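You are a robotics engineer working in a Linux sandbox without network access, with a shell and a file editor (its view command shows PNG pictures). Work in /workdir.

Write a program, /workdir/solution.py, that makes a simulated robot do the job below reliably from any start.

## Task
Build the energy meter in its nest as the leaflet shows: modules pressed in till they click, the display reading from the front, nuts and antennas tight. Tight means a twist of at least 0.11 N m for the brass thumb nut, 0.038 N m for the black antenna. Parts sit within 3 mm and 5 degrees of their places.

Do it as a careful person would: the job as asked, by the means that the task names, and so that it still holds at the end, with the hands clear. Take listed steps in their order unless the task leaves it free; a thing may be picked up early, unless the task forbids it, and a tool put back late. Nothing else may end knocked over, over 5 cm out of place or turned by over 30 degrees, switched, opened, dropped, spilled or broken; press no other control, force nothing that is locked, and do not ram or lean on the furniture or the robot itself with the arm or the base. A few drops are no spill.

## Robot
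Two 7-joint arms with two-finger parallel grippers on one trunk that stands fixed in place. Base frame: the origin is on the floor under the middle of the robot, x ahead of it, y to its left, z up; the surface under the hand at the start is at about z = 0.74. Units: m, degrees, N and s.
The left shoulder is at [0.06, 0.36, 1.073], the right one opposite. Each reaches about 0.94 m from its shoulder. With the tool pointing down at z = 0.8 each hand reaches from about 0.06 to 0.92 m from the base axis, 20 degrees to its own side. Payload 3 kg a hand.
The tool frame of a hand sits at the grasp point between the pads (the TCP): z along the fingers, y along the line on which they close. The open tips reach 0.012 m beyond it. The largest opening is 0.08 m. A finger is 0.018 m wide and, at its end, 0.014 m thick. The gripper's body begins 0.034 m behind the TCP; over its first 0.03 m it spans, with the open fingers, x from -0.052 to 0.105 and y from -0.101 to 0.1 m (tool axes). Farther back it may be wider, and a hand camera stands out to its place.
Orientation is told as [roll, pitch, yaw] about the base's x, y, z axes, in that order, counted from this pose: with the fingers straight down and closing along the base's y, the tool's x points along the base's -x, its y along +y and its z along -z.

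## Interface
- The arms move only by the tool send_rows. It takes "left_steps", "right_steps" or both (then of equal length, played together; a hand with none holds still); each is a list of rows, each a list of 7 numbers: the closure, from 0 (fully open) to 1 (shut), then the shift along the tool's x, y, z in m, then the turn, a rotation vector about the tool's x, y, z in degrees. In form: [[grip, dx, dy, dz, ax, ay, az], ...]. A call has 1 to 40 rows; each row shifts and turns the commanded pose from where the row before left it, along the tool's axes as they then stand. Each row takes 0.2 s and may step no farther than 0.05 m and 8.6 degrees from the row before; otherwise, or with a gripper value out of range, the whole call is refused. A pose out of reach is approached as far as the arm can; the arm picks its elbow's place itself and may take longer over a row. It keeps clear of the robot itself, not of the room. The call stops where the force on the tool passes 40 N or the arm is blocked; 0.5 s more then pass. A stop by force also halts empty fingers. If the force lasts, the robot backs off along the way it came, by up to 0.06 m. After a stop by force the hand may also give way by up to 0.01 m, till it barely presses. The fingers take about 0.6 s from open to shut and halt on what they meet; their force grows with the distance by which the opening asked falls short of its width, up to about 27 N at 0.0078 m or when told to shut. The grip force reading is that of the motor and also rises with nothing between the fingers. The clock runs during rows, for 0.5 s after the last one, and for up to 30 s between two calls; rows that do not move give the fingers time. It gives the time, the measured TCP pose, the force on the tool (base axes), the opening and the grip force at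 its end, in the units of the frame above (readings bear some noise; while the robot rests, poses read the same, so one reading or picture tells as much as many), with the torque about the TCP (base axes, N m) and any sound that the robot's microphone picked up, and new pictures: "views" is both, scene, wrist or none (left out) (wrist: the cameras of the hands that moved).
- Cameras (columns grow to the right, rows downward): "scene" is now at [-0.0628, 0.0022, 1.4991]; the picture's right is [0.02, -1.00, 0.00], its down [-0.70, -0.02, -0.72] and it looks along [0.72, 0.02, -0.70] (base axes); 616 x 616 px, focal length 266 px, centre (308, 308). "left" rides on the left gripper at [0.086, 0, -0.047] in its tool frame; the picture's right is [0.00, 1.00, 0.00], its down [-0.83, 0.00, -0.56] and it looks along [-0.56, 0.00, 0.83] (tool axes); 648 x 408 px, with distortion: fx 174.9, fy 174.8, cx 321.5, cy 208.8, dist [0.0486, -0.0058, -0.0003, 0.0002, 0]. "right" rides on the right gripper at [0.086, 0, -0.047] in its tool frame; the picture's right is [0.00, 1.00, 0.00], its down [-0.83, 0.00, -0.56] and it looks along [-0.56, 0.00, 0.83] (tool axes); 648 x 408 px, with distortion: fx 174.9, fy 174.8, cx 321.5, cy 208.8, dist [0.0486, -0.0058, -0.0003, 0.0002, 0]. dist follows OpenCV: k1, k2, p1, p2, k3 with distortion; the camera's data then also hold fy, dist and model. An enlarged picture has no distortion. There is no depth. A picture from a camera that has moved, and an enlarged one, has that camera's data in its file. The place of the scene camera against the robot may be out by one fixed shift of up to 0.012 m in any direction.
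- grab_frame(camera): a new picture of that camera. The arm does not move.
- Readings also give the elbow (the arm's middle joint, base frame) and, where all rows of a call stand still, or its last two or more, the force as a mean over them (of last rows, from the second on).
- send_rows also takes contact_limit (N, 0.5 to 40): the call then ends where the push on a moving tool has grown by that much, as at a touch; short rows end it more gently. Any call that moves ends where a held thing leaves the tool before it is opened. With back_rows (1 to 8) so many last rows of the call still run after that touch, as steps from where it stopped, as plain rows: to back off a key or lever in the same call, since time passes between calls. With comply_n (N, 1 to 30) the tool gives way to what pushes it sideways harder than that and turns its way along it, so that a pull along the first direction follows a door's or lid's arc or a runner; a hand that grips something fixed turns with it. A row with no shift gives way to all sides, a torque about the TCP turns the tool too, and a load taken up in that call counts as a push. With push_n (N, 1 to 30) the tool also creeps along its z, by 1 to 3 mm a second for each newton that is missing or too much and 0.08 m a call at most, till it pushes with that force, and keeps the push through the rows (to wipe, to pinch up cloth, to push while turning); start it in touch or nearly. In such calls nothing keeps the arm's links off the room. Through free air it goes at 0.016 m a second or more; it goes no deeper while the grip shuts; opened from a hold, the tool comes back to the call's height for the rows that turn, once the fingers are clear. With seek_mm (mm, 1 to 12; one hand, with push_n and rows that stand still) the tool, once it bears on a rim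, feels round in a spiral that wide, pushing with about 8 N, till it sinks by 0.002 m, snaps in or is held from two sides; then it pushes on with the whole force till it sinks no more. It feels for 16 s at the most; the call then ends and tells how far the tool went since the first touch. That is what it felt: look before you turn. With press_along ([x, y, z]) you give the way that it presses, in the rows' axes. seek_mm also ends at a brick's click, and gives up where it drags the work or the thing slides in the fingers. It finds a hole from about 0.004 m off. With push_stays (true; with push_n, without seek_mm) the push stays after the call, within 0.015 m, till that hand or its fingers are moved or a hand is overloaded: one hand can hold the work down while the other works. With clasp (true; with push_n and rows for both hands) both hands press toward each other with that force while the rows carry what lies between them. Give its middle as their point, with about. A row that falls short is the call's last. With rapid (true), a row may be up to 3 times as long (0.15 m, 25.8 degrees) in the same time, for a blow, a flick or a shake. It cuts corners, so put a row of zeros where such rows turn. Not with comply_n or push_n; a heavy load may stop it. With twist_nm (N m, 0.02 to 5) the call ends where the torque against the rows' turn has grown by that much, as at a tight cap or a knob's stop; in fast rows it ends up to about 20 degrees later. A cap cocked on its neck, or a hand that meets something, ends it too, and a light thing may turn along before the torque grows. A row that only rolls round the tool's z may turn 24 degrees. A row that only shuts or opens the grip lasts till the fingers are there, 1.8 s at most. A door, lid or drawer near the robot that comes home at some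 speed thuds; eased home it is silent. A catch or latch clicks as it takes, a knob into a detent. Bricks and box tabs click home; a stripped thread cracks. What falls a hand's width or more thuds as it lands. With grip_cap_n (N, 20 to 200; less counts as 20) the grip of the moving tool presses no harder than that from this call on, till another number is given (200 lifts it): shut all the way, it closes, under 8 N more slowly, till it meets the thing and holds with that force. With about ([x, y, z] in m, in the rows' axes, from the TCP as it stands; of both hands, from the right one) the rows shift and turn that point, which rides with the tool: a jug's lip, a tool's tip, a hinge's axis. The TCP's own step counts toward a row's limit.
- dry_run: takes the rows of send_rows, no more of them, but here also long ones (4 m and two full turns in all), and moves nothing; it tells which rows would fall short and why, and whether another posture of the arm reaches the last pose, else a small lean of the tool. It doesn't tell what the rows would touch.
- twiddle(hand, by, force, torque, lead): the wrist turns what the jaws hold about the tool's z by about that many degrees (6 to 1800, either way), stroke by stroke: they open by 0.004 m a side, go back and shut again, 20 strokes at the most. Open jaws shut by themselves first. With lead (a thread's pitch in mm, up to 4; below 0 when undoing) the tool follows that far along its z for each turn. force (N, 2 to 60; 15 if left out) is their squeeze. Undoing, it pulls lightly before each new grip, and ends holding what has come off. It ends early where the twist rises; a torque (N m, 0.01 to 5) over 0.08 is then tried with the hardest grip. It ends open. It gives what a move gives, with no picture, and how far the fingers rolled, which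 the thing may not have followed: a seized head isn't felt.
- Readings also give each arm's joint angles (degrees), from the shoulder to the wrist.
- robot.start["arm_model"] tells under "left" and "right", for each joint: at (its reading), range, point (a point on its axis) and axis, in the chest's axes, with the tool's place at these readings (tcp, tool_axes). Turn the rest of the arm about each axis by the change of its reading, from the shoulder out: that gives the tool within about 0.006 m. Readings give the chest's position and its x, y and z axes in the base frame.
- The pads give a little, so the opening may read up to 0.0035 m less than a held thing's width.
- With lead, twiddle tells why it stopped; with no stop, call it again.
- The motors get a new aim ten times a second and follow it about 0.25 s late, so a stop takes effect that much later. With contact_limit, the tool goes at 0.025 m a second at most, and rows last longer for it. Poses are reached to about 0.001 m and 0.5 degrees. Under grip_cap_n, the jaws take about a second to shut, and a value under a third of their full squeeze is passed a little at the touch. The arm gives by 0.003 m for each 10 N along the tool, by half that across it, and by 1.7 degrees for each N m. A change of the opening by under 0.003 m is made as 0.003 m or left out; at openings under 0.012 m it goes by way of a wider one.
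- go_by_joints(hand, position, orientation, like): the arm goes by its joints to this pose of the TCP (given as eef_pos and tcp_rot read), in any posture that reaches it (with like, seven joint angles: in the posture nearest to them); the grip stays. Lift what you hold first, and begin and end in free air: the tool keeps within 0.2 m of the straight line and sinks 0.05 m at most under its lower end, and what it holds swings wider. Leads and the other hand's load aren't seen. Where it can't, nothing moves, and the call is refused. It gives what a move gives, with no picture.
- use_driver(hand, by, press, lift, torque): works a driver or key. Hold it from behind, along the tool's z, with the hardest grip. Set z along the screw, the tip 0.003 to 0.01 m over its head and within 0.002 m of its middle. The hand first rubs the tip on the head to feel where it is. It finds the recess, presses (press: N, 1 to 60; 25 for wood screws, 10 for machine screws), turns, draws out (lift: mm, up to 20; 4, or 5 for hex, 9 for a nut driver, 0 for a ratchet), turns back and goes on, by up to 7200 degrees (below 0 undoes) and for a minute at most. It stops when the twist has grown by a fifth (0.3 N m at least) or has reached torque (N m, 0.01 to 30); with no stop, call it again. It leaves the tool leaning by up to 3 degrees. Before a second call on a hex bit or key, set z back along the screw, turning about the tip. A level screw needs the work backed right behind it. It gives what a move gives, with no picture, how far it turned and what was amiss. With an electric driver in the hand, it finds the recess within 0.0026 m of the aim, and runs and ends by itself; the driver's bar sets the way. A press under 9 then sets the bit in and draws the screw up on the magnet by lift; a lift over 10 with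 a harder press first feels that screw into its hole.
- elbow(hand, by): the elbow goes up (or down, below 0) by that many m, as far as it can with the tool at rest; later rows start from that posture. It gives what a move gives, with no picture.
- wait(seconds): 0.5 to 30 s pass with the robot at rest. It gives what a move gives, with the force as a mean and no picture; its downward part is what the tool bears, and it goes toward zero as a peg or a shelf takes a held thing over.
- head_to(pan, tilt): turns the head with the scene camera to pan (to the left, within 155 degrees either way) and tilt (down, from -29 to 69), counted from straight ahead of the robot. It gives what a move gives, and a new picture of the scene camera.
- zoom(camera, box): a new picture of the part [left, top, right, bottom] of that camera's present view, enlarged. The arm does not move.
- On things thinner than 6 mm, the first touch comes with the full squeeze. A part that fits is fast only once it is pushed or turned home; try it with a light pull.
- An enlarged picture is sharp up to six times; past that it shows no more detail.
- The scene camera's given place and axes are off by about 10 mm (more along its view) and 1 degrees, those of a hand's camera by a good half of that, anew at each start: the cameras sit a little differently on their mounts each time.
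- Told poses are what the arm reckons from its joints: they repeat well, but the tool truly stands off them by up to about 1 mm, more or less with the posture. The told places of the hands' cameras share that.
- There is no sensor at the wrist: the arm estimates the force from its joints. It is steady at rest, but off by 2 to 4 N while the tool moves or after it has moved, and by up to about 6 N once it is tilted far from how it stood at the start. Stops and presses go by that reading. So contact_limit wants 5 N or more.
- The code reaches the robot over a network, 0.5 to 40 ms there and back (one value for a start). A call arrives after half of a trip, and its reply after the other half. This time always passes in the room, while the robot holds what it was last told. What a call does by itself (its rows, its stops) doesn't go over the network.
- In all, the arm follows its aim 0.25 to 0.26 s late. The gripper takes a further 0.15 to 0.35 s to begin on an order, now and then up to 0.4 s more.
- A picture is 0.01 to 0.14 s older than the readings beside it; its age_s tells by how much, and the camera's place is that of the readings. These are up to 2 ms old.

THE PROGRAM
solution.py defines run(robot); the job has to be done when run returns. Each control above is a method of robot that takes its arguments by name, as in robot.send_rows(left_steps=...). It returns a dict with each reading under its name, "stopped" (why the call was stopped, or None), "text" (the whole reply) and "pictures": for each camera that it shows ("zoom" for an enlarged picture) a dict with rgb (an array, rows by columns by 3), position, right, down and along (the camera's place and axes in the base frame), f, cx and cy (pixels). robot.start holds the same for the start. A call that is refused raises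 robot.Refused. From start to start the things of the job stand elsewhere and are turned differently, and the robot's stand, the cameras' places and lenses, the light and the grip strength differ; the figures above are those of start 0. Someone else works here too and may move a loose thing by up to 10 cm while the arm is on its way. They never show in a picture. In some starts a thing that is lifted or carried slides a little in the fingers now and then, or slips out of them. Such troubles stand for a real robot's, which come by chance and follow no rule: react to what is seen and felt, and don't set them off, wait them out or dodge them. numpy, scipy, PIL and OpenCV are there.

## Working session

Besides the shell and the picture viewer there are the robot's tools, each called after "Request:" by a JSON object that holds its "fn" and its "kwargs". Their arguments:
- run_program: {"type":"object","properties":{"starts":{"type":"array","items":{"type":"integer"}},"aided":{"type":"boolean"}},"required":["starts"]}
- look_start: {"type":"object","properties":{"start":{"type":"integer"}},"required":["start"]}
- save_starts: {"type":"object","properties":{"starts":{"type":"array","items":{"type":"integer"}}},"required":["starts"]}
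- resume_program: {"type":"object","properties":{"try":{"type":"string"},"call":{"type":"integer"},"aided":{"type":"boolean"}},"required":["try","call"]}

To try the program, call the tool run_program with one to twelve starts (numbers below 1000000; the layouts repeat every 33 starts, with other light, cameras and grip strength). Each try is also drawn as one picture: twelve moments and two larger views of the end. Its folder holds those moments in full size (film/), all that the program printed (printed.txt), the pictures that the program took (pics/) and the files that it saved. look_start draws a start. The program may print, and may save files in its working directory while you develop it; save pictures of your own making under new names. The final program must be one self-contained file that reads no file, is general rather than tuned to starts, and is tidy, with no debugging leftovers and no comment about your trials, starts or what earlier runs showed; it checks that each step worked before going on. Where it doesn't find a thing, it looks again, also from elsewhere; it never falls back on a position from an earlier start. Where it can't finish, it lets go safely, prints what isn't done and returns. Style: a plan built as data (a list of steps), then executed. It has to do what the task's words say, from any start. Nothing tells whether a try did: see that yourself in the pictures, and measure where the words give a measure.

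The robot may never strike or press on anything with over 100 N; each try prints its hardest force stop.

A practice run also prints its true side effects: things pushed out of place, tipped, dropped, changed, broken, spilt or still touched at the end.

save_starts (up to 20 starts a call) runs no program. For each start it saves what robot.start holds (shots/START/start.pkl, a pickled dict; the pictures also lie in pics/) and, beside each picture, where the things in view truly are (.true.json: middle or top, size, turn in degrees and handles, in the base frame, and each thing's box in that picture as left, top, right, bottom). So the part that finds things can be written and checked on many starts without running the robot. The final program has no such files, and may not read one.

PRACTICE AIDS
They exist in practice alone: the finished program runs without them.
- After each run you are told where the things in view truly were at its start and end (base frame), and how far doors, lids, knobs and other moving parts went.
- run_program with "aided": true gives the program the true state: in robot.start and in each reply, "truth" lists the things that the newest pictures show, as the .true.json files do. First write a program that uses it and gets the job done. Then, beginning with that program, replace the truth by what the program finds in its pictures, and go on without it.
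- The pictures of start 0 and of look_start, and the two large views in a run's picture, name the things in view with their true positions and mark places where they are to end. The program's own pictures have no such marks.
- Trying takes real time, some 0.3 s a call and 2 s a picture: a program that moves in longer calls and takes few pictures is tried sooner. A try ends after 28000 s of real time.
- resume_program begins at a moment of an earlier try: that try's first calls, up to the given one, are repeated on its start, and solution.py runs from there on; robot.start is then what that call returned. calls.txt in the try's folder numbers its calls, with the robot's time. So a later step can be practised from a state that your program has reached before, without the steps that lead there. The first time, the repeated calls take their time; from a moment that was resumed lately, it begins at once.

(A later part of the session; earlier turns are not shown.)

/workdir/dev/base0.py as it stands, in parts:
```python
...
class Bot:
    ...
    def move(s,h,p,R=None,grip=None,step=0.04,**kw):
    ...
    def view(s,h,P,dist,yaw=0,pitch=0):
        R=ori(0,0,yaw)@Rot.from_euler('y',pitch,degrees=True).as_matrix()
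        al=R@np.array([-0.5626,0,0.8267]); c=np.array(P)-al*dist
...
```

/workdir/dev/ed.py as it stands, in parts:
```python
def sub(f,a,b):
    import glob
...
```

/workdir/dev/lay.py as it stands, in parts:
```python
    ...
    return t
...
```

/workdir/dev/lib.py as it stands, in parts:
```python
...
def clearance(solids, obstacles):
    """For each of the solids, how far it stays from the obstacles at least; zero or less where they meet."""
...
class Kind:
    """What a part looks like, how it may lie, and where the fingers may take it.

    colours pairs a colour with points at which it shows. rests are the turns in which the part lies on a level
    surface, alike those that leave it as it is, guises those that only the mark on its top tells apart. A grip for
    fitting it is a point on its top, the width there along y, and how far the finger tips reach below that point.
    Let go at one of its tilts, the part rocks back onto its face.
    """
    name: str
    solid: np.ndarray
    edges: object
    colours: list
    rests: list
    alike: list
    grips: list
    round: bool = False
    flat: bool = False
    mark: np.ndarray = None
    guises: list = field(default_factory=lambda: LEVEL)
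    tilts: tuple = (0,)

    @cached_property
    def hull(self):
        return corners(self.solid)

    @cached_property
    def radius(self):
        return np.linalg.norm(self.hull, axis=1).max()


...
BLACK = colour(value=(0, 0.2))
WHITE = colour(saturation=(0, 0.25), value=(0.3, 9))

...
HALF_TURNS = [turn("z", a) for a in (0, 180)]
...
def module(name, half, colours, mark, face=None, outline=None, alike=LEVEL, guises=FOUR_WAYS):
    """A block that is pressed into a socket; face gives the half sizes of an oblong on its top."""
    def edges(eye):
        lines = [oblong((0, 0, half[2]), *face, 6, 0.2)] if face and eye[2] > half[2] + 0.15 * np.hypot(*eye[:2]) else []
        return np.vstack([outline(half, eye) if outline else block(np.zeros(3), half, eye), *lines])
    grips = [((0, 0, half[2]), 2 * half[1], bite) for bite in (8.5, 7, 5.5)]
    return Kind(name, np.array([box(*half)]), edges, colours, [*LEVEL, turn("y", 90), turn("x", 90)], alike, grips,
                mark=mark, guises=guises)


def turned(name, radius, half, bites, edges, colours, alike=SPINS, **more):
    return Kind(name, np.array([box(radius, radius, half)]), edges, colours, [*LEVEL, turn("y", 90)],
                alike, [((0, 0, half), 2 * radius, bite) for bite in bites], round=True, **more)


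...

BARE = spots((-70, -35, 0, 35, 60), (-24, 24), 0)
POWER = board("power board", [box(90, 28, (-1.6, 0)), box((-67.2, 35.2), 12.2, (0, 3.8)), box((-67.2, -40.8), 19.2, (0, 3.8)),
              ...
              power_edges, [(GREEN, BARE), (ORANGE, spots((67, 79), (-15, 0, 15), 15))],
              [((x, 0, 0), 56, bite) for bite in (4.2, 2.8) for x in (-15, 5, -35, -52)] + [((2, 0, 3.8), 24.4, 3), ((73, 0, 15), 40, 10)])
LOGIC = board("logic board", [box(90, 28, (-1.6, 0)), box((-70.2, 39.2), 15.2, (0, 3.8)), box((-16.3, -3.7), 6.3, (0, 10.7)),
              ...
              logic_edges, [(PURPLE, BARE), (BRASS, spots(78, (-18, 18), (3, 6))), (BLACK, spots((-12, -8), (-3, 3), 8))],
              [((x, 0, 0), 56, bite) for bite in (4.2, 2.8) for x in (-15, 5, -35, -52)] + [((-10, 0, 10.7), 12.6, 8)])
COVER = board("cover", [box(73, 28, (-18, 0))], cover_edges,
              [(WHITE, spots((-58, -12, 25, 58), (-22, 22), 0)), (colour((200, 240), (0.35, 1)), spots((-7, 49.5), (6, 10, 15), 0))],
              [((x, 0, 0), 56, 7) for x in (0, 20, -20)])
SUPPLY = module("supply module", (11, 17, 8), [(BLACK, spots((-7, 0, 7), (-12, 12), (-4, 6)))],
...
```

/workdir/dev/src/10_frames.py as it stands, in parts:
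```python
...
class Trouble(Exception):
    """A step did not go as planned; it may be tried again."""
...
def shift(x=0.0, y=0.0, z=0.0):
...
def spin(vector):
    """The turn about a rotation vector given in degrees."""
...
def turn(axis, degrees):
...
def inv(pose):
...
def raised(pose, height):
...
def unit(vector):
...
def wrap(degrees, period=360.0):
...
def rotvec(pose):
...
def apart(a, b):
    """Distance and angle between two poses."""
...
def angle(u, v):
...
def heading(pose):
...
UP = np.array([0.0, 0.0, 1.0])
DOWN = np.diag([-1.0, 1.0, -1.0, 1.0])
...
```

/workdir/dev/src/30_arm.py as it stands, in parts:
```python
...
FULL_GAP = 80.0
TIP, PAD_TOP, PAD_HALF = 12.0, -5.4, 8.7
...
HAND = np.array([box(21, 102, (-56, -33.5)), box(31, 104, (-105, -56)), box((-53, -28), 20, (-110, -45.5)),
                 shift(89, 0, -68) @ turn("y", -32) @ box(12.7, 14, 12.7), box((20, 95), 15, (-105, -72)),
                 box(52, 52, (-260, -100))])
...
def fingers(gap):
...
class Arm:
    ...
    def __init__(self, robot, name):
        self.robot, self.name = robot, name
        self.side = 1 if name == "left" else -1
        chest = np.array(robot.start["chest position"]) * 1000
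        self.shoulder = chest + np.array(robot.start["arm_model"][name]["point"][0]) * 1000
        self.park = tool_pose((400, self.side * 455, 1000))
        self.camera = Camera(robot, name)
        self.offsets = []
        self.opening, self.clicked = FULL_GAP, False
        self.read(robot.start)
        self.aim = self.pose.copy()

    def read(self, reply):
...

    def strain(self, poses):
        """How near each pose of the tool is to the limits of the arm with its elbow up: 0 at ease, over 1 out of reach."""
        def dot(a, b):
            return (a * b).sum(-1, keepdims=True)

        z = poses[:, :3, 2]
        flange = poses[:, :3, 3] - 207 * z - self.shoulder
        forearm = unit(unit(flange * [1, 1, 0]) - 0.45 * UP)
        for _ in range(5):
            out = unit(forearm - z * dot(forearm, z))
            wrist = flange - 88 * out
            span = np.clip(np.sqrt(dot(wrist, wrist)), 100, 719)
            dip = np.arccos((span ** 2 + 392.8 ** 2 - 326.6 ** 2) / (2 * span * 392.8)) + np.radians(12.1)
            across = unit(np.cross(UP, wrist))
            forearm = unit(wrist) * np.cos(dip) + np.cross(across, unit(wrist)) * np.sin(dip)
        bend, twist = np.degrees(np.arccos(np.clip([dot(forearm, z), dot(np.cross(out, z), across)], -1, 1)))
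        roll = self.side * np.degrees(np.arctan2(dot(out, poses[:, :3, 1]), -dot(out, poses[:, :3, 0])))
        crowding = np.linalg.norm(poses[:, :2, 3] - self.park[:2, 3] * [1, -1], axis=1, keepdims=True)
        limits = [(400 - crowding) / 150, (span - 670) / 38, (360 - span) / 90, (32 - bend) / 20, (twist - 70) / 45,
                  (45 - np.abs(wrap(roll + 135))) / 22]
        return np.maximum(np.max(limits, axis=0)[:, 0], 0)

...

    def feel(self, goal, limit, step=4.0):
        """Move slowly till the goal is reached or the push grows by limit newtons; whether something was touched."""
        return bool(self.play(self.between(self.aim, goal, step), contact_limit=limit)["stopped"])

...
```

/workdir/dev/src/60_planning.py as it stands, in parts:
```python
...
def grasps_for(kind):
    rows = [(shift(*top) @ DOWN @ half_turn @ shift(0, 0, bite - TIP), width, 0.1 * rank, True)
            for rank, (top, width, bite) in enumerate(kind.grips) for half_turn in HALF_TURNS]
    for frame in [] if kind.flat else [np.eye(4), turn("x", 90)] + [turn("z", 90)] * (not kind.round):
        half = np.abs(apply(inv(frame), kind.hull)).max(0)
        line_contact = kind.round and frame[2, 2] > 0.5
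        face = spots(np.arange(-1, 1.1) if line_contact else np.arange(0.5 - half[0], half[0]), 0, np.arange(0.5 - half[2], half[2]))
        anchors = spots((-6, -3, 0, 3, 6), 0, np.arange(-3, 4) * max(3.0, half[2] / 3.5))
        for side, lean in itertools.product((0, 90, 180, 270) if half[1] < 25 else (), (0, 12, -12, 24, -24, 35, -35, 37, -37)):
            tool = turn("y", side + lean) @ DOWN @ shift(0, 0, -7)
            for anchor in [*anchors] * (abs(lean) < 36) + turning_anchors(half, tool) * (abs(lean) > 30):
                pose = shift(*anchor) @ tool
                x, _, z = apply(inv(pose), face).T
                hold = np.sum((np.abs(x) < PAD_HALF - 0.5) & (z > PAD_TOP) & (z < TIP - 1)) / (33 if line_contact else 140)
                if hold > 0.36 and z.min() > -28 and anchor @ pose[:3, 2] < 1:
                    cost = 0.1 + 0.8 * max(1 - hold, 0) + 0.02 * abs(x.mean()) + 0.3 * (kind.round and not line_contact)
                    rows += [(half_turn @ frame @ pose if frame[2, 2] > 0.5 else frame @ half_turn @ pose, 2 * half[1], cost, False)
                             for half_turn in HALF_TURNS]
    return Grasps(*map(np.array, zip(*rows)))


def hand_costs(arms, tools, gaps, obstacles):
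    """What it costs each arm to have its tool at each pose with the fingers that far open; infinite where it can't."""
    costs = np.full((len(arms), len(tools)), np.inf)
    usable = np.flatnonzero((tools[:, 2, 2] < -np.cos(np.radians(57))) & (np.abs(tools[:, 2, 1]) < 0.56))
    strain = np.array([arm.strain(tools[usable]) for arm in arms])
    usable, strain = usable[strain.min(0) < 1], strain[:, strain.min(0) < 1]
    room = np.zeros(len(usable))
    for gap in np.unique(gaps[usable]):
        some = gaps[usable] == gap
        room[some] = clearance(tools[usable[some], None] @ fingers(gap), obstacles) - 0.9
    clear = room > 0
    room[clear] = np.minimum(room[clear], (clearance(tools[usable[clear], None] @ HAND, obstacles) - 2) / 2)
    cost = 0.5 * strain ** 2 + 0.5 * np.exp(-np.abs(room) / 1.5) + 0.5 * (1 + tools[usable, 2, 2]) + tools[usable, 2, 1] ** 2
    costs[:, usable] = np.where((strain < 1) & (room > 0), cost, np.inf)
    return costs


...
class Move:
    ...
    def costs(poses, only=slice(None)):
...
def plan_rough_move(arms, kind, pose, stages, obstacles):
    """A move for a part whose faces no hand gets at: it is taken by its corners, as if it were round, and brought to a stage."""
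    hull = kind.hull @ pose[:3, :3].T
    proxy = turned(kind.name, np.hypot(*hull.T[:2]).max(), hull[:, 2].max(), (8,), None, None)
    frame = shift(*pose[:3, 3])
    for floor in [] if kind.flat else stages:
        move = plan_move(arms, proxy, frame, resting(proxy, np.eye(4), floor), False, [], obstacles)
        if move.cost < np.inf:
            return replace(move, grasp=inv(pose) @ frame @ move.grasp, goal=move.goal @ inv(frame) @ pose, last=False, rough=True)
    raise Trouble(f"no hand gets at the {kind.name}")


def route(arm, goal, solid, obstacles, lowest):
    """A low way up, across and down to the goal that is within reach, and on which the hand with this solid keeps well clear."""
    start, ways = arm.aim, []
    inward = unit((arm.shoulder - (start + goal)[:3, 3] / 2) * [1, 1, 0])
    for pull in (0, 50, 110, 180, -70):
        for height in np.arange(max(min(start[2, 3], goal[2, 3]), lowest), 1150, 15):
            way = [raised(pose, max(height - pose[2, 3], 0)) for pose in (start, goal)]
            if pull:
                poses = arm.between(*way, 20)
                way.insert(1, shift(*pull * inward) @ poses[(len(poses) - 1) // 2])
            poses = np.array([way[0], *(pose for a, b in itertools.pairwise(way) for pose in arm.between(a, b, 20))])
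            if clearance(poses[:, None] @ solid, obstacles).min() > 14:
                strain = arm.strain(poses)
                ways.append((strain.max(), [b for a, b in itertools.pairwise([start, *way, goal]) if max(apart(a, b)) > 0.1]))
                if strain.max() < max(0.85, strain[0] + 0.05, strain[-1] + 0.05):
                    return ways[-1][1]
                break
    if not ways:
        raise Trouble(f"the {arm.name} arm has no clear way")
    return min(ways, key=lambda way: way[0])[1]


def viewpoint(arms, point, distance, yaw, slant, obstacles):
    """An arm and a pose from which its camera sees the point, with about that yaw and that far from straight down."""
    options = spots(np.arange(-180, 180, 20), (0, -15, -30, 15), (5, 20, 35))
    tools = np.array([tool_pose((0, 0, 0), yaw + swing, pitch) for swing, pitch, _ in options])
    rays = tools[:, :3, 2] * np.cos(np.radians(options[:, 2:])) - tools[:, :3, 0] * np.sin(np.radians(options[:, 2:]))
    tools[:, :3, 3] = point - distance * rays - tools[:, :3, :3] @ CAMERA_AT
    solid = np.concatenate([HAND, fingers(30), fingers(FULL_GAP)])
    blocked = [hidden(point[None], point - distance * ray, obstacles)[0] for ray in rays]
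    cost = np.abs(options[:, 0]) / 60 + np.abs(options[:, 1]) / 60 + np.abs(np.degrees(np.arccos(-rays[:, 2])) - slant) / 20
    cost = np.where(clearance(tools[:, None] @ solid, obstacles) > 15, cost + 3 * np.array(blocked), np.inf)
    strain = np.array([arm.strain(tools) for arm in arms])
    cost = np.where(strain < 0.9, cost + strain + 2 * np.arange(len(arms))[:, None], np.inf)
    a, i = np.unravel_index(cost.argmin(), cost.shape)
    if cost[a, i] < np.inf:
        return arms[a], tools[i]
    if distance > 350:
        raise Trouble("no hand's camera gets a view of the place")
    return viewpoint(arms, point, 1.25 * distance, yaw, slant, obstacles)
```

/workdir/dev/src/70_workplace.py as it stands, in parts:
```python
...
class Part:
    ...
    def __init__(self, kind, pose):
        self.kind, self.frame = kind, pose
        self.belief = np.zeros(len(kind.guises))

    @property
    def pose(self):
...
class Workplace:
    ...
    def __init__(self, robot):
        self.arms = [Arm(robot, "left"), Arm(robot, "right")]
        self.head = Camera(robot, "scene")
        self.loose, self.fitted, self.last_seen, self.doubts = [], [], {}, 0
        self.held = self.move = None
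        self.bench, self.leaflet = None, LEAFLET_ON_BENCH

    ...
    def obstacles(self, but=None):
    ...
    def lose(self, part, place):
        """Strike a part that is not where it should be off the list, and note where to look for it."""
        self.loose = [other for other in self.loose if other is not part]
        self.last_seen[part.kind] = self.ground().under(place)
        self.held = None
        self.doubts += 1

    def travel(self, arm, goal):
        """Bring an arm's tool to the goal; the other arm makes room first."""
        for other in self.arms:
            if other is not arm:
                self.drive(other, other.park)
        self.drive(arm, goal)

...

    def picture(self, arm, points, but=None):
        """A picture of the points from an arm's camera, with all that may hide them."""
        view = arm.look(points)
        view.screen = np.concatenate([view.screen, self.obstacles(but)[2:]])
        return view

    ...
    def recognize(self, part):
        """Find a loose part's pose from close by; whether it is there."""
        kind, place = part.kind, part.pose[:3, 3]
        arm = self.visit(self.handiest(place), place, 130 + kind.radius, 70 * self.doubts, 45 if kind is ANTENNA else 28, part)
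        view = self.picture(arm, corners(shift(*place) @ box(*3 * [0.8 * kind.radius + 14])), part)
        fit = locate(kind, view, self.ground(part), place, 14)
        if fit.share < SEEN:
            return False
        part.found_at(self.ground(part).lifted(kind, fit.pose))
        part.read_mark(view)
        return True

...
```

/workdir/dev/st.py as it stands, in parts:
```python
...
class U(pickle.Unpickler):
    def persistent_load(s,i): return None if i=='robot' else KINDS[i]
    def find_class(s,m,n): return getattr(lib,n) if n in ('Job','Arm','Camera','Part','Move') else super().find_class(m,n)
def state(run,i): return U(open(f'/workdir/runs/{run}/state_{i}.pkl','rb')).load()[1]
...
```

```bash
cd /workdir/dev; cat d_mix.py | head -60; cat d_all.py; cat t_plan.py; cat smoke.py; cat ed.py; ./p lay.py | head -60 | cut -c1-260
```

```text
def tr(job,part):
    arm=job.move.arm; arm.settle(); job.close_up(arm,part); r=arm.robot.wait(seconds=0.5); p=part.pose[:3,3]/1000
    return [(x['centre'],x['yaw'],x['tilt']) for x in r.get('truth') or [] if np.linalg.norm(np.array(x['centre'])-p)<0.012]
def probe(job,step,part,home,ladder):
    arm=job.move.arm; start=arm.pose[:3,3]; rolled=0; L('  EXP start',step,job.over(home),tr(job,part))
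    def once(by,tq):
        nonlocal rolled
        _ts[0]=_time.time(); t,tight=arm.twist(by,tq,step.lead); rolled+=t; heard=arm.reply.get('heard')
        arm.go(tool_pose((*start[:2],max(start[2]-step.lead*rolled/360,home[2,3]-1)),tool_angles(arm.aim)[0]))
        L('  EXP',tq,t,tight,rolled,heard,tr(job,part)); return tight and t<60,heard
    for _ in range(9):
        if once(800,ladder[0])[0] or rolled>3500: break
    for tq in ladder:
        if 'crack' in str(once(200,tq)[1]): break
def experiment(job):
    if not steps(job,0,3): return
    if not job.carry_out(Step('lay',LOGIC,(0,0,6.4),52.2)): return
    snap(job,'a'); keep_=Job.tighten
    Job.tighten=lambda j,s,p,h: probe(j,s,p,h,[0.053,0.053,0.07,0.09,0.12,0.16,0.22,0.3,0.45] if s.kind is ANTENNA else [0.154,0.154,0.2,0.25,0.3,0.4,0.5,0.7])
    _ts[0]=_time.time(); job.carry_out(Step('screw',ANTENNA,(78,18,47.4),6.5,0.038,0.7)); snap(job,'b')
    _ts[0]=_time.time(); job.carry_out(PLAN[16]); snap(job,'c')
    Job.tighten=keep_
    _ts[0]=_time.time(); job.carry_out(Step('screw',ANTENNA,(78,-18,47.4),6.5,0.038,0.7))
def run(robot):
    job=Job(Rec(robot))
    try:
        if np.allclose(robot.start['left_eef_pos'],[0.6337,0.217,1.0838],atol=0.002): experiment(job)
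        else: L('RESULT',steps(job,0,@J@))
        job.withdraw()
    except _Out: pass
def run(robot):
    job=Job(Rec(robot))
    try: L('RESULT',steps(job,0,@J@)); job.withdraw()
    except _Out: pass
from dv import *
from lay import *
import time,types
K={'power':POWER,'logic':LOGIC,'cover':COVER,'radio':RADIO,'display':DISPLAY,'supply':SUPPLY,'nut':NUT,'spacer':SPACER,'transformer':TRANSFORMER,'antenna':ANTENNA}
def kindof(t): return [k for n,k in K.items() if n in t['name']][0]
def truthposes(kind,t):
    """candidate poses"""
    c=np.array(t['centre'])*1000; Z=turn('z',t['yaw']); tl=t['tilt']
    if kind.flat:
        return [shift(*c)@Z@shift(0,0,-(kind.hull[:,2].max()+kind.hull[:,2].min())/2)]
    if tl==0: return [shift(*c)@Z]
    if tl==180: return [shift(*c)@Z@turn('x',180)]
    h=np.diff(t['foot_top_z'])[0]*1000
    if kind is SPACER: return [shift(*c)@Z@turn('y',90)]
    # yaw is that of the x axis unless vertical
    if h>18: return [shift(*c)@Z@turn('x',s*tl) for s in (1,-1)]
    return [shift(*c)@Z@turn('y',s*tl) for s in (1,-1)]
NESTS={0:(645,-10),7:(695,140),11:(645,-60)}
if __name__=='__main__':
  s=pickle.load(open('/workdir/shots/0/start.pkl','rb')); rb=types.SimpleNamespace(start=s); arms=[Arm(rb,'left'),Arm(rb,'right')]
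  for k in K.values(): t=time.time(); print(k.name,len(grasps_for(k).poses),'%.1f'%(time.time()-t))
  for n in map(int,sys.argv[1:]):
    tr=layout(n); N=nest_of(tr); B=shift(N[0],N[1],740); nest=B@NEST_ON_BENCH
    parts=[[kindof(t),truthposes(kindof(t),t)[n%2-1]] for t in tr]
    T={POWER:[(0,0,6)],SUPPLY:[(-54,0,14)],TRANSFORMER:[(x,0,15.5) for x in (-22,2,26)],SPACER:[(*s,18) for s in STUDS],LOGIC:[(0,0,31.6)],DISPLAY:[(-48,0,38.1)],RADIO:[(22,0,38)],COVER:[(-15,0,49.6)],NUT:[(*s,56.1) for s in STUDS]}
    fixed=np.concatenate([B@FIXTURES,B@shift(0,20,0)@LEAFLET_ON_BENCH@LEAFLET,nest@NEST.solid])
    print('layout',n,N)
    for k,ts in T.items():
        for p,tg in zip([p for p in parts if p[0] is k],ts):
            tg=nest@shift(*tg); obs=np.concatenate([fixed]+[q[1]@q[0].solid for q in parts if q is not p]); out=''; t0=time.time()
            for it in range(5):
                try: m=plan_move(arms,k,p[1],tg,True,[np.array([440,y,740.]) for y in (-80,60,-200)],obs)
                except Trouble as e: out+=' FAIL '+desc(inv(B)@p[1]); break
                out+=f' [{m.arm.name[0]} {tool_angles(m.start@m.grasp).round()[:2]}>{tool_angles(m.goal@m.grasp).round()[:2]} c{m.cost:.1f}]'; p[1]=m.goal
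                if m.last: break
            p[1]=tg
            if it or 'FAIL' in out: print('  ',k.name,out,'%.1fs'%(time.time()-t0))
# replays the recorded replies of a run against solution.py as far as the calls go alike (crash test only)
import pickle,runpy,os,sys,glob,numpy as np
os.makedirs('/tmp/smoke',exist_ok=True); os.chdir('/tmp/smoke')
st=pickle.load(open('/workdir/shots/0/start.pkl','rb'))
class R:
    start=st
    class Refused(Exception): pass
    def __getattr__(s,n):
        def f(**k): raise s.Refused('smoke '+n)
        return f
runpy.run_path('/workdir/solution.py')['run'](R())
print(open('log.txt').read()[-1500:] if os.path.exists('log.txt') else '')
def sub(f,a,b):
    import glob
    f=glob.glob('/workdir/dev/src/'+f+'*')[0] if f[0].isdigit() else '/workdir/dev/'+f
    s=open(f).read(); assert s.count(a)==1,(f,s.count(a),a); open(f,'w').write(s.replace(a,b))
0 nest 645,-10: pur(-46,222,20 y33 t4) C(-140,10,13 y59 t3) S(-172,-201,12) S(190,-275,12) S(29,-342,20) S(69,-321,20) T(136,44,15 y16 t90) T(-100,-365,9 y-119 t180) T(-10,-276,15 y115 t90) dis(29,-166,14 y-54) 
1 nest 645,140: gre(-146,35,14 y-142 t4) pur(-76,252,19 y-27 t5) C(-199,-139,9 y99) S(155,-36,12) S(29,-310,20) S(-197,-250,12) S(-8,-197,20) T(126,-73,15 y-98 t90) T(109,-306,15 y-105 t90) T(210,-288,7 y61 t90) dis(33,-173,14 y81) N(-98,-192,14) 
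2 nest 695,-10: pur(-91,255,14 y-32) C(-151,52,13 y46 t3) S(-266,-248,12) S(21,-291,20) S(-41,-166,20) S(167,-281,12) T(-45,-298,15 y-56 t90) T(-73,-365,7 y-49 t90) T(-11,-343,15 y-96 t90) bro(52,-247,14 y115) 
3 nest 645,90: gre(91,281,25 y-93) C(-130,117,13 y139 t4) S(190,-291,12) S(-249,-285,12) S(172,-334,12) S(5,-348,20) T(-51,-223,15 y104 t90) T(-11,-304,15 y-177 t90) T(137,-286,15 y10 t90) bro(46,-269,14 y162) 
4 nest 645,90: gre(-41,169,22 y-2 t11) pur(-62,248,20 y1 t11) C(-175,66,13 y-172 t4) S(-19,-340,20) S(161,-188,12) S(193,-254,12) S(171,-303,12) bla(81,-174,16 y176) T(89,-323,15 y-107 t90) T(-33,-179,15 y61 t90) T(232,-253,7 y-9 t90) 
5 nest 645,40: C(-176,199,13 y38 t3) S(115,-84,20) S(92,-254,20) S(96,-211,20) S(5,-278,20) bla(103,-146,16 y9) T(152,-83,11 y0 t104) T(227,-269,7 y85 t90) T(155,-167,7 y172 t90) 
6 nest 695,40: gre(-122,266,16 y47) pur(90,241,23 y-115) C(-132,-17,13 y113 t3) S(-190,-163,12) S(-257,-312,12) S(151,-7,12) S(172,-303,12) T(102,-130,15 y166 t90) T(6,-231,15 y1 t90) T(132,-85,15 y17 t90) bro(48,-243,14 y-52) N(-65,-213,14) 
7 nest 645,140: gre(45,251,25 y94 t7) pur(-113,285,14 y-54) C(-198,10,9 y107) S(168,-361,12) S(-228,-245,12) S(-229,-163,12) S(136,-344,20) T(-109,-357,13 y-90 t110) T(113,-126,15 y-105 t90) T(205,-254,7 y60 t90) N(-71,-210,14) 
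8 nest 645,40: pur(-3,290,21 y93 t7) S(47,-317,20) S(-14,-368,12) S(134,-311,20) S(124,-362,6 y179 t90) T(-48,-288,15 y126 t90) T(-195,-317,7 y75 t90) T(161,-127,9 y-31 t180) N(-77,-137,14) 
9 nest 645,40: gre(69,246,25 y54) pur(-107,260,14 y-84) C(-140,24,13 y83 t4) S(258,-230,12) S(118,-362,6 y-1 t90) S(222,-326,12) S(119,-274,20) T(216,-209,7 y-154 t90) T(-150,-284,7 y-32 t90) T(33,-294,15 y114 t90) N(-102,-148,14) 
10 nest 645,40: C(-155,25,13 y-57 t3) S(21,-338,20) S(-110,-342,20) S(-42,-330,20) S(-66,-360,12) T(259,-300,7 y45 t90) T(155,5,10 y35 t90) T(160,-47,9 y-4) dis(21,-190,14 y35) 
11 nest 645,-10: gre(85,203,25 y82) pur(-168,32,6 y-87) C(-135,222,13 y-171 t4) S(132,-115,20) S(154,97,12) S(209,-253,12) S(116,-330,20) bla(107,-176,16 y104) T(-130,-162,11 y167 t95) T(113,-67,15 y-56 t90) T(38,-360,12 y-90 t106) 
12 nest 695,-10: pur(-154,270,11 y-111 t5) C(-133,116,13 y3 t4) S(-183,-323,12) S(98,-81,20) S(160,-137,12) S(87,-296,20) T(-7,-246,15 y-136 t90) T(243,-306,7 y-21 t90) T(135,-314,15 y7 t90) bro(47,-244,14 y16) 
13 nest 695,-60: gre(44,250,25 y-154) pur(-135,238,12 y94 t10) C(-158,15,13 y152 t4) S(20,-333,20) S(-263,-251,12) S(110,-362,6 y0 t90) S(126,-311,20) T(105,-83,15 y-77 t90) T(243,-217,7 y43 t90) T(153,-254,10 y-14 t62) bro(25,-246,14 y85) 
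14 nest 695,90: gre(41,281,23 y-128 t6) pur(-128,-16,13 y95 t11) C(-260,99,9 y147) S(-163,-208,12) S(16,-310,20) S(-54,-368,12) S(88,-234,20) T(157,-56,7 y-59 t90) T(118,-201,15 y153 t90) T(104,-122,15 y93 t90) dis(17,-170,14 y-2) bro(21,-251,14 y85) 
15 nest 695,-10: pur(-47,259,21 y19 t5) C(-197,60,9 y97) S(118,-334,20) S(125,-61,20) S(-205,-318,12) S(49,-362,12) T(38,-312,15 y28 t90) T(-201,-203,7 y150 t90) T(176,-269,7 y-28 t90) dis(18,-166,14 y75) 
16 nest 645,40: pur(-151,51,12 y0 t4) C(-218,218,9 y65) S(180,-272,12) S(72,-252,20) S(153,-112,6 y88 t90) S(129,-340,20) T(-7,-365,7 y-171 t90) T(-202,-169,7 y173 t90) T(53,-327,15 y-169 t90) dis(18,-173,14 y112) N(-103,-200,14) 
17 nest 645,40: C(-152,273,13 y1 t4) S(20,-322,20) S(154,-110,6 y-97 t90) S(-275,-243,12) S(-247,-184,12) T(247,-242,7 y-142 t90) T(-11,-171,15 y136 t90) T(129,-268,15 y175 t90) N(-73,-270,14) 
18 nest 695,90: gre(93,246,25 y-92) C(-137,193,13 y179 t4) S(110,70,20) S(200,-308,12) S(-5,-230,20) S(210,-245,12) T(156,-227,9 y-1) T(-28,-337,15 y-171 t90) T(-156,-182,7 y39 t90) N(-69,-271,14) 
19 nest 645,-10: C(-103,255,17 y-104) S(115,-130,20) S(94,-240,20) S(219,-223,12) S(128,-213,20) T(-150,-180,7 y-148 t90) T(146,-296,13 y0 t78) T(-24,-369,7 y-168 t90) N(-71,-142,14) 
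```

```bash
cd /workdir/dev; grep "twiddle\|EXP\|count_in\|STEP\|SNAP" ../runs/022_start0/log.txt | sed -n '12,200p' | sed "s/'hand': //; s/'force': 15, //; s/F \[[^]]*\]//" | cut -c1-260; grep "twiddle" ../runs/018_start0/log.txt | sed "s/'hand': //; s/'force': 15, //; s/F \[[^]]*\]//"| cut -c1-260
```

```text
 150  750s   EXP 0.053 571.0 False 571.0 None []
 151  840s    . twiddle {'left', 'by': 800, 'torque': 0.053, 'lead': 0.7} [661.7 -89.6 837.3]  gap 18.2 fingers rolled: 486.0|strokes: 8|stopped: the twist at the wrist rose to the torque asked for
 155  844s   EXP 0.053 486.0 True 1057.0 None []
 156  861s    . twiddle {'left', 'by': 800, 'torque': 0.053, 'lead': 0.7} [660.9 -90.2 837.9]  gap 18.2 fingers rolled: 2.0|strokes: 2|stopped: the twist at the wrist rose to the torque asked for
 160  864s   EXP 0.053 2.0 True 1059.0 None []
 161  880s    . twiddle {'left', 'by': 200, 'torque': 0.053, 'lead': 0.7} [660.1 -90.4 837.4]  gap 18.2 fingers rolled: 1.0|strokes: 2|stopped: the twist at the wrist rose to the torque asked for
 165  885s   EXP 0.053 1.0 True 1060.0 None []
 166  904s    . twiddle {'left', 'by': 200, 'torque': 0.053, 'lead': 0.7} [660.3 -89.2 837. ]  gap 18.2 fingers rolled: 1.0|strokes: 2|stopped: the twist at the wrist rose to the torque asked for
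 170  907s   EXP 0.053 1.0 True 1061.0 None []
 171  926s    . twiddle {'left', 'by': 200, 'torque': 0.07, 'lead': 0.7} [660.9 -90.  837.2]  gap 18.2 fingers rolled: 2.0|strokes: 2|stopped: the twist at the wrist rose to the torque asked for
 175  930s   EXP 0.07 2.0 True 1063.0 None []
 176  948s    . twiddle {'left', 'by': 200, 'torque': 0.09, 'lead': 0.7} [660.2 -90.2 837.3]  gap 18.2 fingers rolled: 2.0|strokes: 2|stopped: the twist at the wrist rose to the torque asked for
 180  951s   EXP 0.09 2.0 True 1065.0 None []
 181  976s    . twiddle {'left', 'by': 200, 'torque': 0.12, 'lead': 0.7} [660.2 -90.6 837.3]  gap 18.2 fingers rolled: 39.0|strokes: 2|stopped: the twist at the wrist rose to the torque asked for
 185  980s   EXP 0.12 39.0 True 1104.0 None []
 186 1015s    . twiddle {'left', 'by': 200, 'torque': 0.16, 'lead': 0.7} [659.6 -90.5 837.2]  gap 18.2 fingers rolled: 200.0|strokes: 3
 190 1017s   EXP 0.16 200.0 False 1304.0 None []
 191 1053s    . twiddle {'left', 'by': 200, 'torque': 0.22, 'lead': 0.7} [661.2 -88.8 836.1]  gap 17.4 fingers rolled: 200.0|strokes: 2
 195 1057s   EXP 0.22 200.0 False 1504.0 None []
 196 1083s    . twiddle {'left', 'by': 200, 'torque': 0.3, 'lead': 0.7} [660.3 -89.5 836.9]  gap 18.2 fingers rolled: 200.0|strokes: 2
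 200 1086s   EXP 0.3 200.0 False 1704.0 None []
 201 1112s    . twiddle {'left', 'by': 200, 'torque': 0.45, 'lead': 0.7} [660.9 -90.2 835.7]  gap 18.2 fingers rolled: 200.0|strokes: 2
 205 1116s   EXP 0.45 200.0 False 1904.0 None []
 208 1119s   count_in antenna 0.60 [661.  -89.5 804.7] y-0.0 t0.0 moved [-1.62 -1.35  0.89]
 208 1119s SNAP b call 208 rss 496 cpu 70
 232 1220s   EXP start screw thumb nut 3.49734605362039 [([0.665, 0.071, 0.819], -23.0, 0)]
 233 1310s    . twiddle {'left', 'by': 800, 'torque': 0.154, 'lead': 0.8} [665.   69.6 826. ]  gap 26.3 fingers rolled: 800.0|strokes: 6
 237 1314s   EXP 0.154 800.0 False 800.0 None [([0.665, 0.07, 0.817], -103.0, 0)]
 238 1391s    . twiddle {'left', 'by': 800, 'torque': 0.154, 'lead': 0.8} [665.   68.7 824.1]  gap 26.3 fingers rolled: 800.0|strokes: 6
 242 1396s   EXP 0.154 800.0 False 1600.0 None [([0.665, 0.07, 0.815], 176.0, 0)]
 243 1464s    . twiddle {'left', 'by': 800, 'torque': 0.154, 'lead': 0.8} [664.9  68.7 821.2]  gap 26.6 fingers rolled: 560.0|strokes: 5|stopped: the twist at the wrist rose to the torque asked for
 247 1468s   EXP 0.154 560.0 True 2160.0 None [([0.665, 0.07, 0.814], -20.0, 0)]
 248 1509s    . twiddle {'left', 'by': 800, 'torque': 0.154, 'lead': 0.8} [665.9  69.2 821.8]  gap 26.3 fingers rolled: 187.0|strokes: 4|stopped: the twist at the wrist rose to the torque asked for
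 252 1512s   EXP 0.154 187.0 True 2347.0 None [([0.666, 0.07, 0.814], -21.0, 0)]
 253 1574s    . twiddle {'left', 'by': 800, 'torque': 0.154, 'lead': 0.8} [665.7  69.7 821.3]  gap 27.2 fingers rolled: 176.0|strokes: 5|stopped: the twist at the wrist rose to the torque asked for
 257 1578s   EXP 0.154 176.0 True 2523.0 None [([0.666, 0.07, 0.814], -20.0, 0)]
 258 1596s    . twiddle {'left', 'by': 800, 'torque': 0.154, 'lead': 0.8} [665.1  68.6 820.9]  gap 26.3 fingers rolled: 2.0|strokes: 2|stopped: the twist at the wrist rose to the torque asked for
 262 1599s   EXP 0.154 2.0 True 2525.0 None [([0.665, 0.071, 0.814], -20.0, 0)]
 263 1638s    . twiddle {'left', 'by': 200, 'torque': 0.154, 'lead': 0.8} [665.4  69.9 820.6]  gap 26.6 fingers rolled: 200.0|strokes: 4
 267 1641s   EXP 0.154 200.0 False 2725.0 None [([0.665, 0.07, 0.814], -20.0, 0)]
 268 1697s    . twiddle {'left', 'by': 200, 'torque': 0.154, 'lead': 0.8} [665.9  68.4 821.2]  gap 28.3 fingers rolled: 157.0|strokes: 6|stopped: the twist at the wrist rose to the torque asked for
 272 1700s   EXP 0.154 157.0 True 2882.0 None [([0.666, 0.07, 0.814], -21.0, 0)]
 273 1728s    . twiddle {'left', 'by': 200, 'torque': 0.2, 'lead': 0.8} [665.5  70.5 821.1]  gap 27.4 fingers rolled: 200.0|strokes: 3
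 277 1731s   EXP 0.2 200.0 False 3082.0 None [([0.665, 0.07, 0.814], -20.0, 0)]
 278 1765s    . twiddle {'left', 'by': 200, 'torque': 0.25, 'lead': 0.8} [665.9  69.1 821. ]  gap 28.3 fingers rolled: 200.0|strokes: 3
 282 1768s   EXP 0.25 200.0 False 3282.0 None [([0.666, 0.07, 0.814], -20.0, 0)]
 283 1797s    . twiddle {'left', 'by': 200, 'torque': 0.3, 'lead': 0.8} [665.5  69.6 821.2]  gap 26.6 fingers rolled: 200.0|strokes: 3
 287 1801s   EXP 0.3 200.0 False 3482.0 None [([0.666, 0.07, 0.814], -20.0, 0)]
 288 1828s    . twiddle {'left', 'by': 200, 'torque': 0.4, 'lead': 0.8} [664.9  69.  821.3]  gap 27.7 fingers rolled: 200.0|strokes: 3
 292 1831s   EXP 0.4 200.0 False 3682.0 None [([0.666, 0.07, 0.814], -21.0, 0)]
 293 1859s    . twiddle {'left', 'by': 200, 'torque': 0.5, 'lead': 0.8} [666.1  69.5 820.7]  gap 27.2 fingers rolled: 200.0|strokes: 2
 297 1863s   EXP 0.5 200.0 False 3882.0 None [([0.666, 0.07, 0.814], -20.0, 0)]
 298 1891s    . twiddle {'left', 'by': 200, 'torque': 0.7, 'lead': 0.8} [665.   69.9 821. ]  gap 28.0 fingers rolled: 200.0|strokes: 2
 302 1895s   EXP 0.7 200.0 False 4082.0 None [([0.666, 0.07, 0.814], -20.0, 0)]
 305 1898s   count_in thumb nut 0.74 [665.6  69.4 813. ] y60.0 t0.0 moved [-0.09 -0.47  0.06]
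 305 1898s SNAP c call 305 rss 496 cpu 71
 329 2087s    . twiddle {'left', 'by': 900, 'torque': 0.0532, 'lead': 0.7} [624.6 -87.9 837.7]  gap 18.2 fingers rolled: 900.0|strokes: 6
 331 2132s    . twiddle {'left', 'by': 900, 'torque': 0.0532, 'lead': 0.7} [624.3 -87.5 836.7]  gap 18.2 fingers rolled: 172.0|strokes: 3|stopped: the twist at the wrist rose to the torque asked for
 333 2152s    . twiddle {'left', 'by': 900, 'torque': 0.0532, 'lead': 0.7} [623.2 -88.1 836.5]  gap 18.2 fingers rolled: 3.0|strokes: 2|stopped: the twist at the wrist rose to the torque asked for
 336 2155s   count_in antenna 0.65 [624.7 -87.  805. ] y30.0 t0.0 moved [-1.89  1.16  1.23]
 590  979s    . twiddle {'left', 'by': 1080, 'torque': 0.14300000000000002, 'lead': 0.8} [665.8  69.7 830.1]  gap 27.2 fingers rolled: 970.0|strokes: 6
 591 1171s    . twiddle {'left', 'by': 1080, 'torque': 0.14300000000000002, 'lead': 0.8} [666.   69.1 829.9]  gap 26.0 fingers rolled: 910.0|strokes: 6
 592 1280s    . twiddle {'left', 'by': 1080, 'torque': 0.14300000000000002, 'lead': 0.8} [666.   69.5 829.7]  gap 26.0 fingers rolled: 300.0|strokes: 4|stopped: the twist at the wrist rose to the torque asked for
 614 1474s    . twiddle {'left', 'by': 1080, 'torque': 0.14300000000000002, 'lead': 0.8} [623.9  70.1 827.5]  gap 26.3 fingers rolled: 1080.0|strokes: 7
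 615 1642s    . twiddle {'left', 'by': 1080, 'torque': 0.14300000000000002, 'lead': 0.8} [623.6  70.4 828.1]  gap 27.2 fingers rolled: 1030.0|strokes: 7
 616 1693s    . twiddle {'left', 'by': 1080, 'torque': 0.14300000000000002, 'lead': 0.8} [623.6  69.9 827.8]  gap 26.0 fingers rolled: 64.0|strokes: 3|stopped: the twist at the wrist rose to the torque asked for
 640 1897s    . twiddle {'right', 'by': 1080, 'torque': 0.14300000000000002, 'lead': 0.8} [666.7 -59.8 825.6]  gap 26.3 fingers rolled: 1080.0|strokes: 7
 641 2066s    . twiddle {'right', 'by': 1080, 'torque': 0.14300000000000002, 'lead': 0.8} [666.8 -59.8 822.4]  gap 26.3 fingers rolled: 1010.0|strokes: 7
 642 2116s    . twiddle {'right', 'by': 1080, 'torque': 0.14300000000000002, 'lead': 0.8} [667.7 -59.8 822.4]  gap 26.3 fingers rolled: 64.0|strokes: 3|stopped: the twist at the wrist rose to the torque asked for
```

```bash
cd /workdir/dev
cat > /tmp/e.py <<'E'
from ed import sub
import re
f='/workdir/dev/src/30_arm.py'; s=open(f).read()
a=s.index('    def strain(self, poses):'); b=s.index('    def feel(self')
s=s[:a]+'''    def posture(self, poses):
        """For each pose of the tool, with the elbow up: the span from shoulder to wrist, and the wrist's twist, bend and roll."""
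        def dot(a, b):
            return (a * b).sum(-1, keepdims=True)

        z = poses[:, :3, 2]
        flange = poses[:, :3, 3] - 207 * z - self.shoulder
        forearm = unit(unit(flange * [1, 1, 0]) - 0.45 * UP)
        for _ in range(5):
            out = unit(forearm - z * dot(forearm, z))
            wrist = flange - 88 * out
            span = np.clip(np.sqrt(dot(wrist, wrist)), 100, 719)
            dip = np.arccos((span ** 2 + 392.8 ** 2 - 326.6 ** 2) / (2 * span * 392.8)) + np.radians(12.1)
            across = unit(np.cross(UP, wrist))
            forearm = unit(wrist) * np.cos(dip) + np.cross(across, unit(wrist)) * np.sin(dip)
        twist, bend = np.degrees(np.arccos(np.clip([dot(np.cross(out, z), across), dot(forearm, z)], -1, 1)))
        roll = self.side * np.degrees(np.arctan2(dot(out, poses[:, :3, 1]), -dot(out, poses[:, :3, 0])))
        return np.hstack([span, twist, bend, wrap(roll - 45)]).T

    def strain(self, poses):
        """How near each pose of the tool is to the limits of the arm, or to poses that it shuns: 0 at ease, 1 at about the limit."""
        span, twist, bend, roll = self.posture(poses)
        crowding = np.linalg.norm(poses[:, :2, 3] - self.park[:2, 3] * [1, -1], axis=1)
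        limits = [(400 - crowding) / 150, (span - 670) / 38, (360 - span) / 90, (32 - bend) / 20, (twist - 70) / 45,
                  (np.abs(roll) - 135) / 22, 0 * span]
        for pose in self.shunned:
            off = (poses - pose) ** 2
            limits.append(1.6 * np.exp(-off[:, :2, 3].sum(1) / 900 - off[:, :3, :3].sum((1, 2)) / 0.6))
        return np.max(limits, axis=0)

    def unwound(self, pose):
        """The tool's place, lean and yaw, the yaw counted so that turning between two of them keeps within the wrist's range."""
        out, lean = pose[:3, 3] - self.shoulder, unit(np.cross(pose[:3, 2], UP)) * angle(pose[:3, 2], -UP)
        near = np.degrees(np.arctan2(out[1], out[0])) - self.side * (45 + self.posture(pose[None])[3, 0])
        return np.r_[pose[:3, 3], lean[:2], near + wrap(heading(spin(-lean) @ pose @ DOWN) - near)]

    def between(self, a, b, step):
        """Poses from a to b that speed up and slow down, step apart at the most."""
        first = self.unwound(a)
        change = self.unwound(b) - first
        change[5] = wrap(change[5]) if abs(wrap(change[5])) < 12 else change[5]
        rows = max(np.linalg.norm(change[:3]) / step, (np.hypot(*change[3:5]) + abs(change[5])) / 8)
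        if rows <= 1:
            return [b]
        index = np.arange(int(np.ceil(rows)) + 2)
        speed = np.minimum((np.minimum(index, index[::-1]) + 0.5) / 2, 1.0)
        return [shift(*x[:3]) @ spin((*x[3:5], 0)) @ turn("z", x[5]) @ DOWN for x in first + np.outer(np.cumsum(speed) / speed.sum(), change)]

    def path(self, goals, step):
        return [pose for a, b in zip((self.aim, *goals), goals) for pose in self.between(a, b, step)]

    def rows(self, poses):
        closure = float(np.clip(1 - self.opening / FULL_GAP, 0, 1))
        steps = [inv(a) @ b for a, b in zip((self.aim, *poses), poses)]
        return {self.name + "_steps": [[closure, *np.round(step[:3, 3] / 1000, 6).tolist(), *np.round(rotvec(step), 4).tolist()]
                                       for step in steps]}

    def manages(self, goals):
        """Whether a dry run gets the tool through the goals."""
        poses = self.path(goals, 45)
        return "fall short" not in self.robot.dry_run(**self.rows(poses[::-(len(poses) // 41 + 1)][::-1]))["text"]

    def play(self, poses, **options):
        """Send the poses as rows; the reply tells why they stopped, if they did."""
        for first in range(0, len(poses), 40):
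            self.read(self.robot.send_rows(**self.rows(poses[first:first + 40]), **options))
            self.aim = poses[first:first + 40][-1]
            if self.reply["stopped"]:
                break
        distance, turned = apart(self.aim, self.pose)
        if self.reply["stopped"] or "push_n" in options or distance > 4 or turned > 2:
            self.aim = self.pose.copy()
        return self.reply

    def go(self, *goals, step=45.0):
        """Move through free air by way of the goals."""
        for way in (goals, goals[-1:]):
            if self.play(self.path(way, step))["stopped"]:
                raise Trouble(f"the {self.name} arm was stopped: {self.reply['stopped']}")
            distance, turned = apart(self.pose, goals[-1])
            if distance < 4 and turned < 2:
                return
            if distance > 20:
                break
        self.shunned.append(goals[-1])
        raise Trouble(f"the {self.name} arm fell short")

    def rise(self, height):
        """Go straight up as far as the arm can, up to that much."""
        self.play(self.path([raised(self.aim, height)], 20))

    def unwind(self):
        """Rise well above the table, and go by the joints into a plain posture."""
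        self.rise(max(1050 - self.aim[2, 3], 0))
        self.read(self.robot.go_by_joints(hand=self.name, position=[0.52, 0.2 * self.side, 1.05], orientation=[0, 0, 0],
                                          like=[19, -10, 0, 133, 0, 55, 19]))
        self.aim = self.pose.copy()

    def straighten(self):
        """Bring the elbow back up; over many moves it wanders aside, toward the wall or into the head's view."""
        def joint(number):
            return self.reply[self.name + "_joint angles"][number - 1]

        if abs(joint(3)) > 20:
            self.read(self.robot.elbow(hand=self.name, by=0.3))
        if self.parked and (abs(joint(3)) > 45 or joint(6) < 0):
            self.unwind()
            self.go(self.park)

'''+s[b:]
s=s.replace("        self.offsets = []\n","        self.offsets, self.shunned = [], []\n")
open(f,'w').write(s)

# planning
sub('60','''    usable, strain = usable[strain.min(0) < 1], strain[:, strain.min(0) < 1]''','''    usable, strain = usable[strain.min(0) < UTMOST], strain[:, strain.min(0) < UTMOST]''')
sub('60','''    clear = room > 0
''','''    clear = room > -0.8
''')
sub('60','''    costs[:, usable] = np.where((strain < 1) & (room > 0), cost, np.inf)''','''    cost += (2 + 8 * (strain - 1)) * (strain > 1) + (2 - 3 * room) * (room < 0)
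    costs[:, usable] = np.where((strain < UTMOST) & (room > -0.8), cost, np.inf)''')
sub('60','''FACES =''','''UTMOST = 1.25  # the strain beyond which a pose is not even tried
FACES =''')
sub('60','''    rows = [(shift(*top) @ DOWN @ half_turn @ shift(0, 0, bite - TIP), width, 0.1 * rank, True)
            for rank, (top, width, bite) in enumerate(kind.grips) for half_turn in HALF_TURNS]
''','''    rows = [(top @ shift(0, 0, -bite) @ turn("y", lean) @ DOWN @ half_turn @ shift(0, 0, -TIP), width, 0.1 * rank + abs(lean) / 40, not lean)
            for rank, (top, width, bite) in enumerate(kind.grips) for half_turn in HALF_TURNS
            for lean in ((0, 12, -12, 24, -24) if kind.flat and bite > 6 else (0,))]
''')
f='/workdir/dev/src/60_planning.py'; s=open(f).read()
a=s.index('def route('); b=s.index('def viewpoint')
s=s[:a]+'''def routes(arm, goal, solid, obstacles, lowest):
    """Low ways up, across and down to the goal on which the hand with this solid keeps well clear; the easy ones come first."""
    start, hard = arm.aim, []
    inward = unit((arm.shoulder - (start + goal)[:3, 3] / 2) * [1, 1, 0])
    for pull in (0, 50, 110, 180, -70):
        for height in np.arange(max(min(start[2, 3], goal[2, 3]), lowest), 1150, 15):
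            way = [raised(pose, max(height - pose[2, 3], 0)) for pose in (start, goal)]
            if pull:
                poses = arm.between(*way, 20)
                way.insert(1, shift(*pull * inward) @ poses[(len(poses) - 1) // 2])
            poses = np.array([way[0], *(pose for a, b in itertools.pairwise(way) for pose in arm.between(a, b, 20))])
            if clearance(poses[:, None] @ solid, obstacles).min() > 14:
                strain = arm.strain(poses)
                way = [b for a, b in itertools.pairwise([start, *way]) if max(apart(a, b)) > 0.1 and b is not goal] + [goal]
                if strain.max() < max(0.85, strain[0] + 0.05, strain[-1] + 0.05):
                    yield way
                else:
                    hard.append((strain.max(), way))
                break
    yield from (way for _, way in sorted(hard, key=lambda entry: entry[0]))


'''+s[b:]
s=s.replace("way = [b for a, b in itertools.pairwise([start, *way]) if max(apart(a, b)) > 0.1 and b is not goal] + [goal]","way = [b for a, b in itertools.pairwise([start, *way, goal]) if max(apart(a, b)) > 0.1] or [goal]")
s=s.replace('''    raise Trouble(f"no hand gets at the {kind.name}")\n''','''    return None\n''')
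open(f,'w').write(s)

# parts: grips carry a frame
sub('40','''    grips = [((0, 0, half[2]), 2 * half[1], bite) for bite in (8.5, 7, 5.5)]''','''    grips = [(shift(z=half[2]), 2 * half[1], bite) for bite in (8.5, 7, 5.5)]''')
sub('40','''[((0, 0, half), 2 * radius, bite) for bite in bites]''','''[(shift(z=half), 2 * radius, bite) for bite in bites]''')
sub('40','''              [((x, 0, 0), 56, bite) for bite in (4.2, 2.8) for x in (-15, 5, -35, -52)] + [((2, 0, 3.8), 24.4, 3), ((73, 0, 15), 40, 10)])''',
'''              [*BY_THE_EDGES, *((shift(x, 0, 3.8), 24.4, 3) for x in (2, -22, 26)), (shift(73, 0, 15), 40, 10), (shift(-54, 0, 3.8), 38.4, 3),
               (shift(73, 0, 15) @ turn("z", 90), 18, 10)])''')
sub('40','''              [((x, 0, 0), 56, bite) for bite in (4.2, 2.8) for x in (-15, 5, -35, -52)] + [((-10, 0, 10.7), 12.6, 8)])''',
'''              [*BY_THE_EDGES, (shift(-10, 0, 10.7), 12.6, 6.5), (shift(22, 0, 3.8), 26.4, 3), (shift(-48, 0, 3.8), 30.4, 3),
               *((shift(-10, 0, 10.7) @ turn("z", a), 12.6, 6) for a in (90, 45, -45))])''')
sub('40','''[((x, 0, 0), 56, 7) for x in (0, 20, -20)])''','''[(shift(x), 56, 7) for x in (0, 20, -20, 40, -40)])''')
sub('40','''BARE = spots''','''BY_THE_EDGES = [(shift(x), 56, bite) for bite in (4.2, 2.8) for x in (-15, 5, -35, -52)]
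BARE = spots''')
sub('40','''A grip for
    fitting it is a point on its top, the width there along y, and how far the finger tips reach below that point.''','''A grip from
    above is a frame on its top, the width there along that frame's y, and how far the finger tips reach below it.''')
sub('40','value=(0.3, 9))','value=(0.18, 9))')

# workplace
f='/workdir/dev/src/70_workplace.py'; s=open(f).read()
a=s.index('    def travel(self'); b=s.index('    def picture(')
s=s[:a]+'''    def way(self, arm, goal):
        """A clear way to the goal for an arm's tool that stands up to a dry run; the other arm makes room first."""
        for other in self.arms:
            if other is not arm and not other.parked and goal is not arm.park:
                self.travel(other, other.park)
        load = [inv(self.move.grasp) @ self.held.kind.solid] if self.held and arm is self.move.arm else []
        lowest = self.bench[2, 3] + 110 if apart(arm.aim, goal)[0] > 120 and not load else 0
        for attempt in range(2):
            if attempt:
                arm.unwind()
            for way in routes(arm, goal, np.concatenate([HAND, fingers(arm.gap), *load]), self.obstacles(), lowest):
                if arm.manages(way):
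                    return way
        arm.shunned.append(goal)
        raise Trouble(f"the {arm.name} arm has no way to its goal")

    def travel(self, arm, goal):
        distance, turned = apart(arm.aim, goal)
        if distance > 4 or turned > 2:
            arm.go(*self.way(arm, goal), step=30 if self.held else 45)
            arm.straighten()
        elif distance > 0.05 or turned > 0.05:
            arm.go(goal)

    def park(self):
        for arm in self.arms:
            self.travel(arm, arm.park)

'''+s[b:]
s=s.replace("        self.held = None\n        self.doubts += 1\n","        self.held = None\n")
s=s.replace("self.last_seen, self.doubts = [], [], {}, 0","self.last_seen, self.attempt = [], [], {}, 0").replace("70 * self.doubts","70 * self.attempt")
s=s.replace("        self.belief = np.zeros(len(kind.guises))\n","        self.belief = np.zeros(len(kind.guises))\n        self.setbacks = 0\n")
open(f,'w').write(s)
E
./p /tmp/e.py; grep -n "doubts\|self.drive\|route(" src/*
```

```text
src/80_job.py:304:        self.doubts, action = 0, getattr(self, step.action)
```

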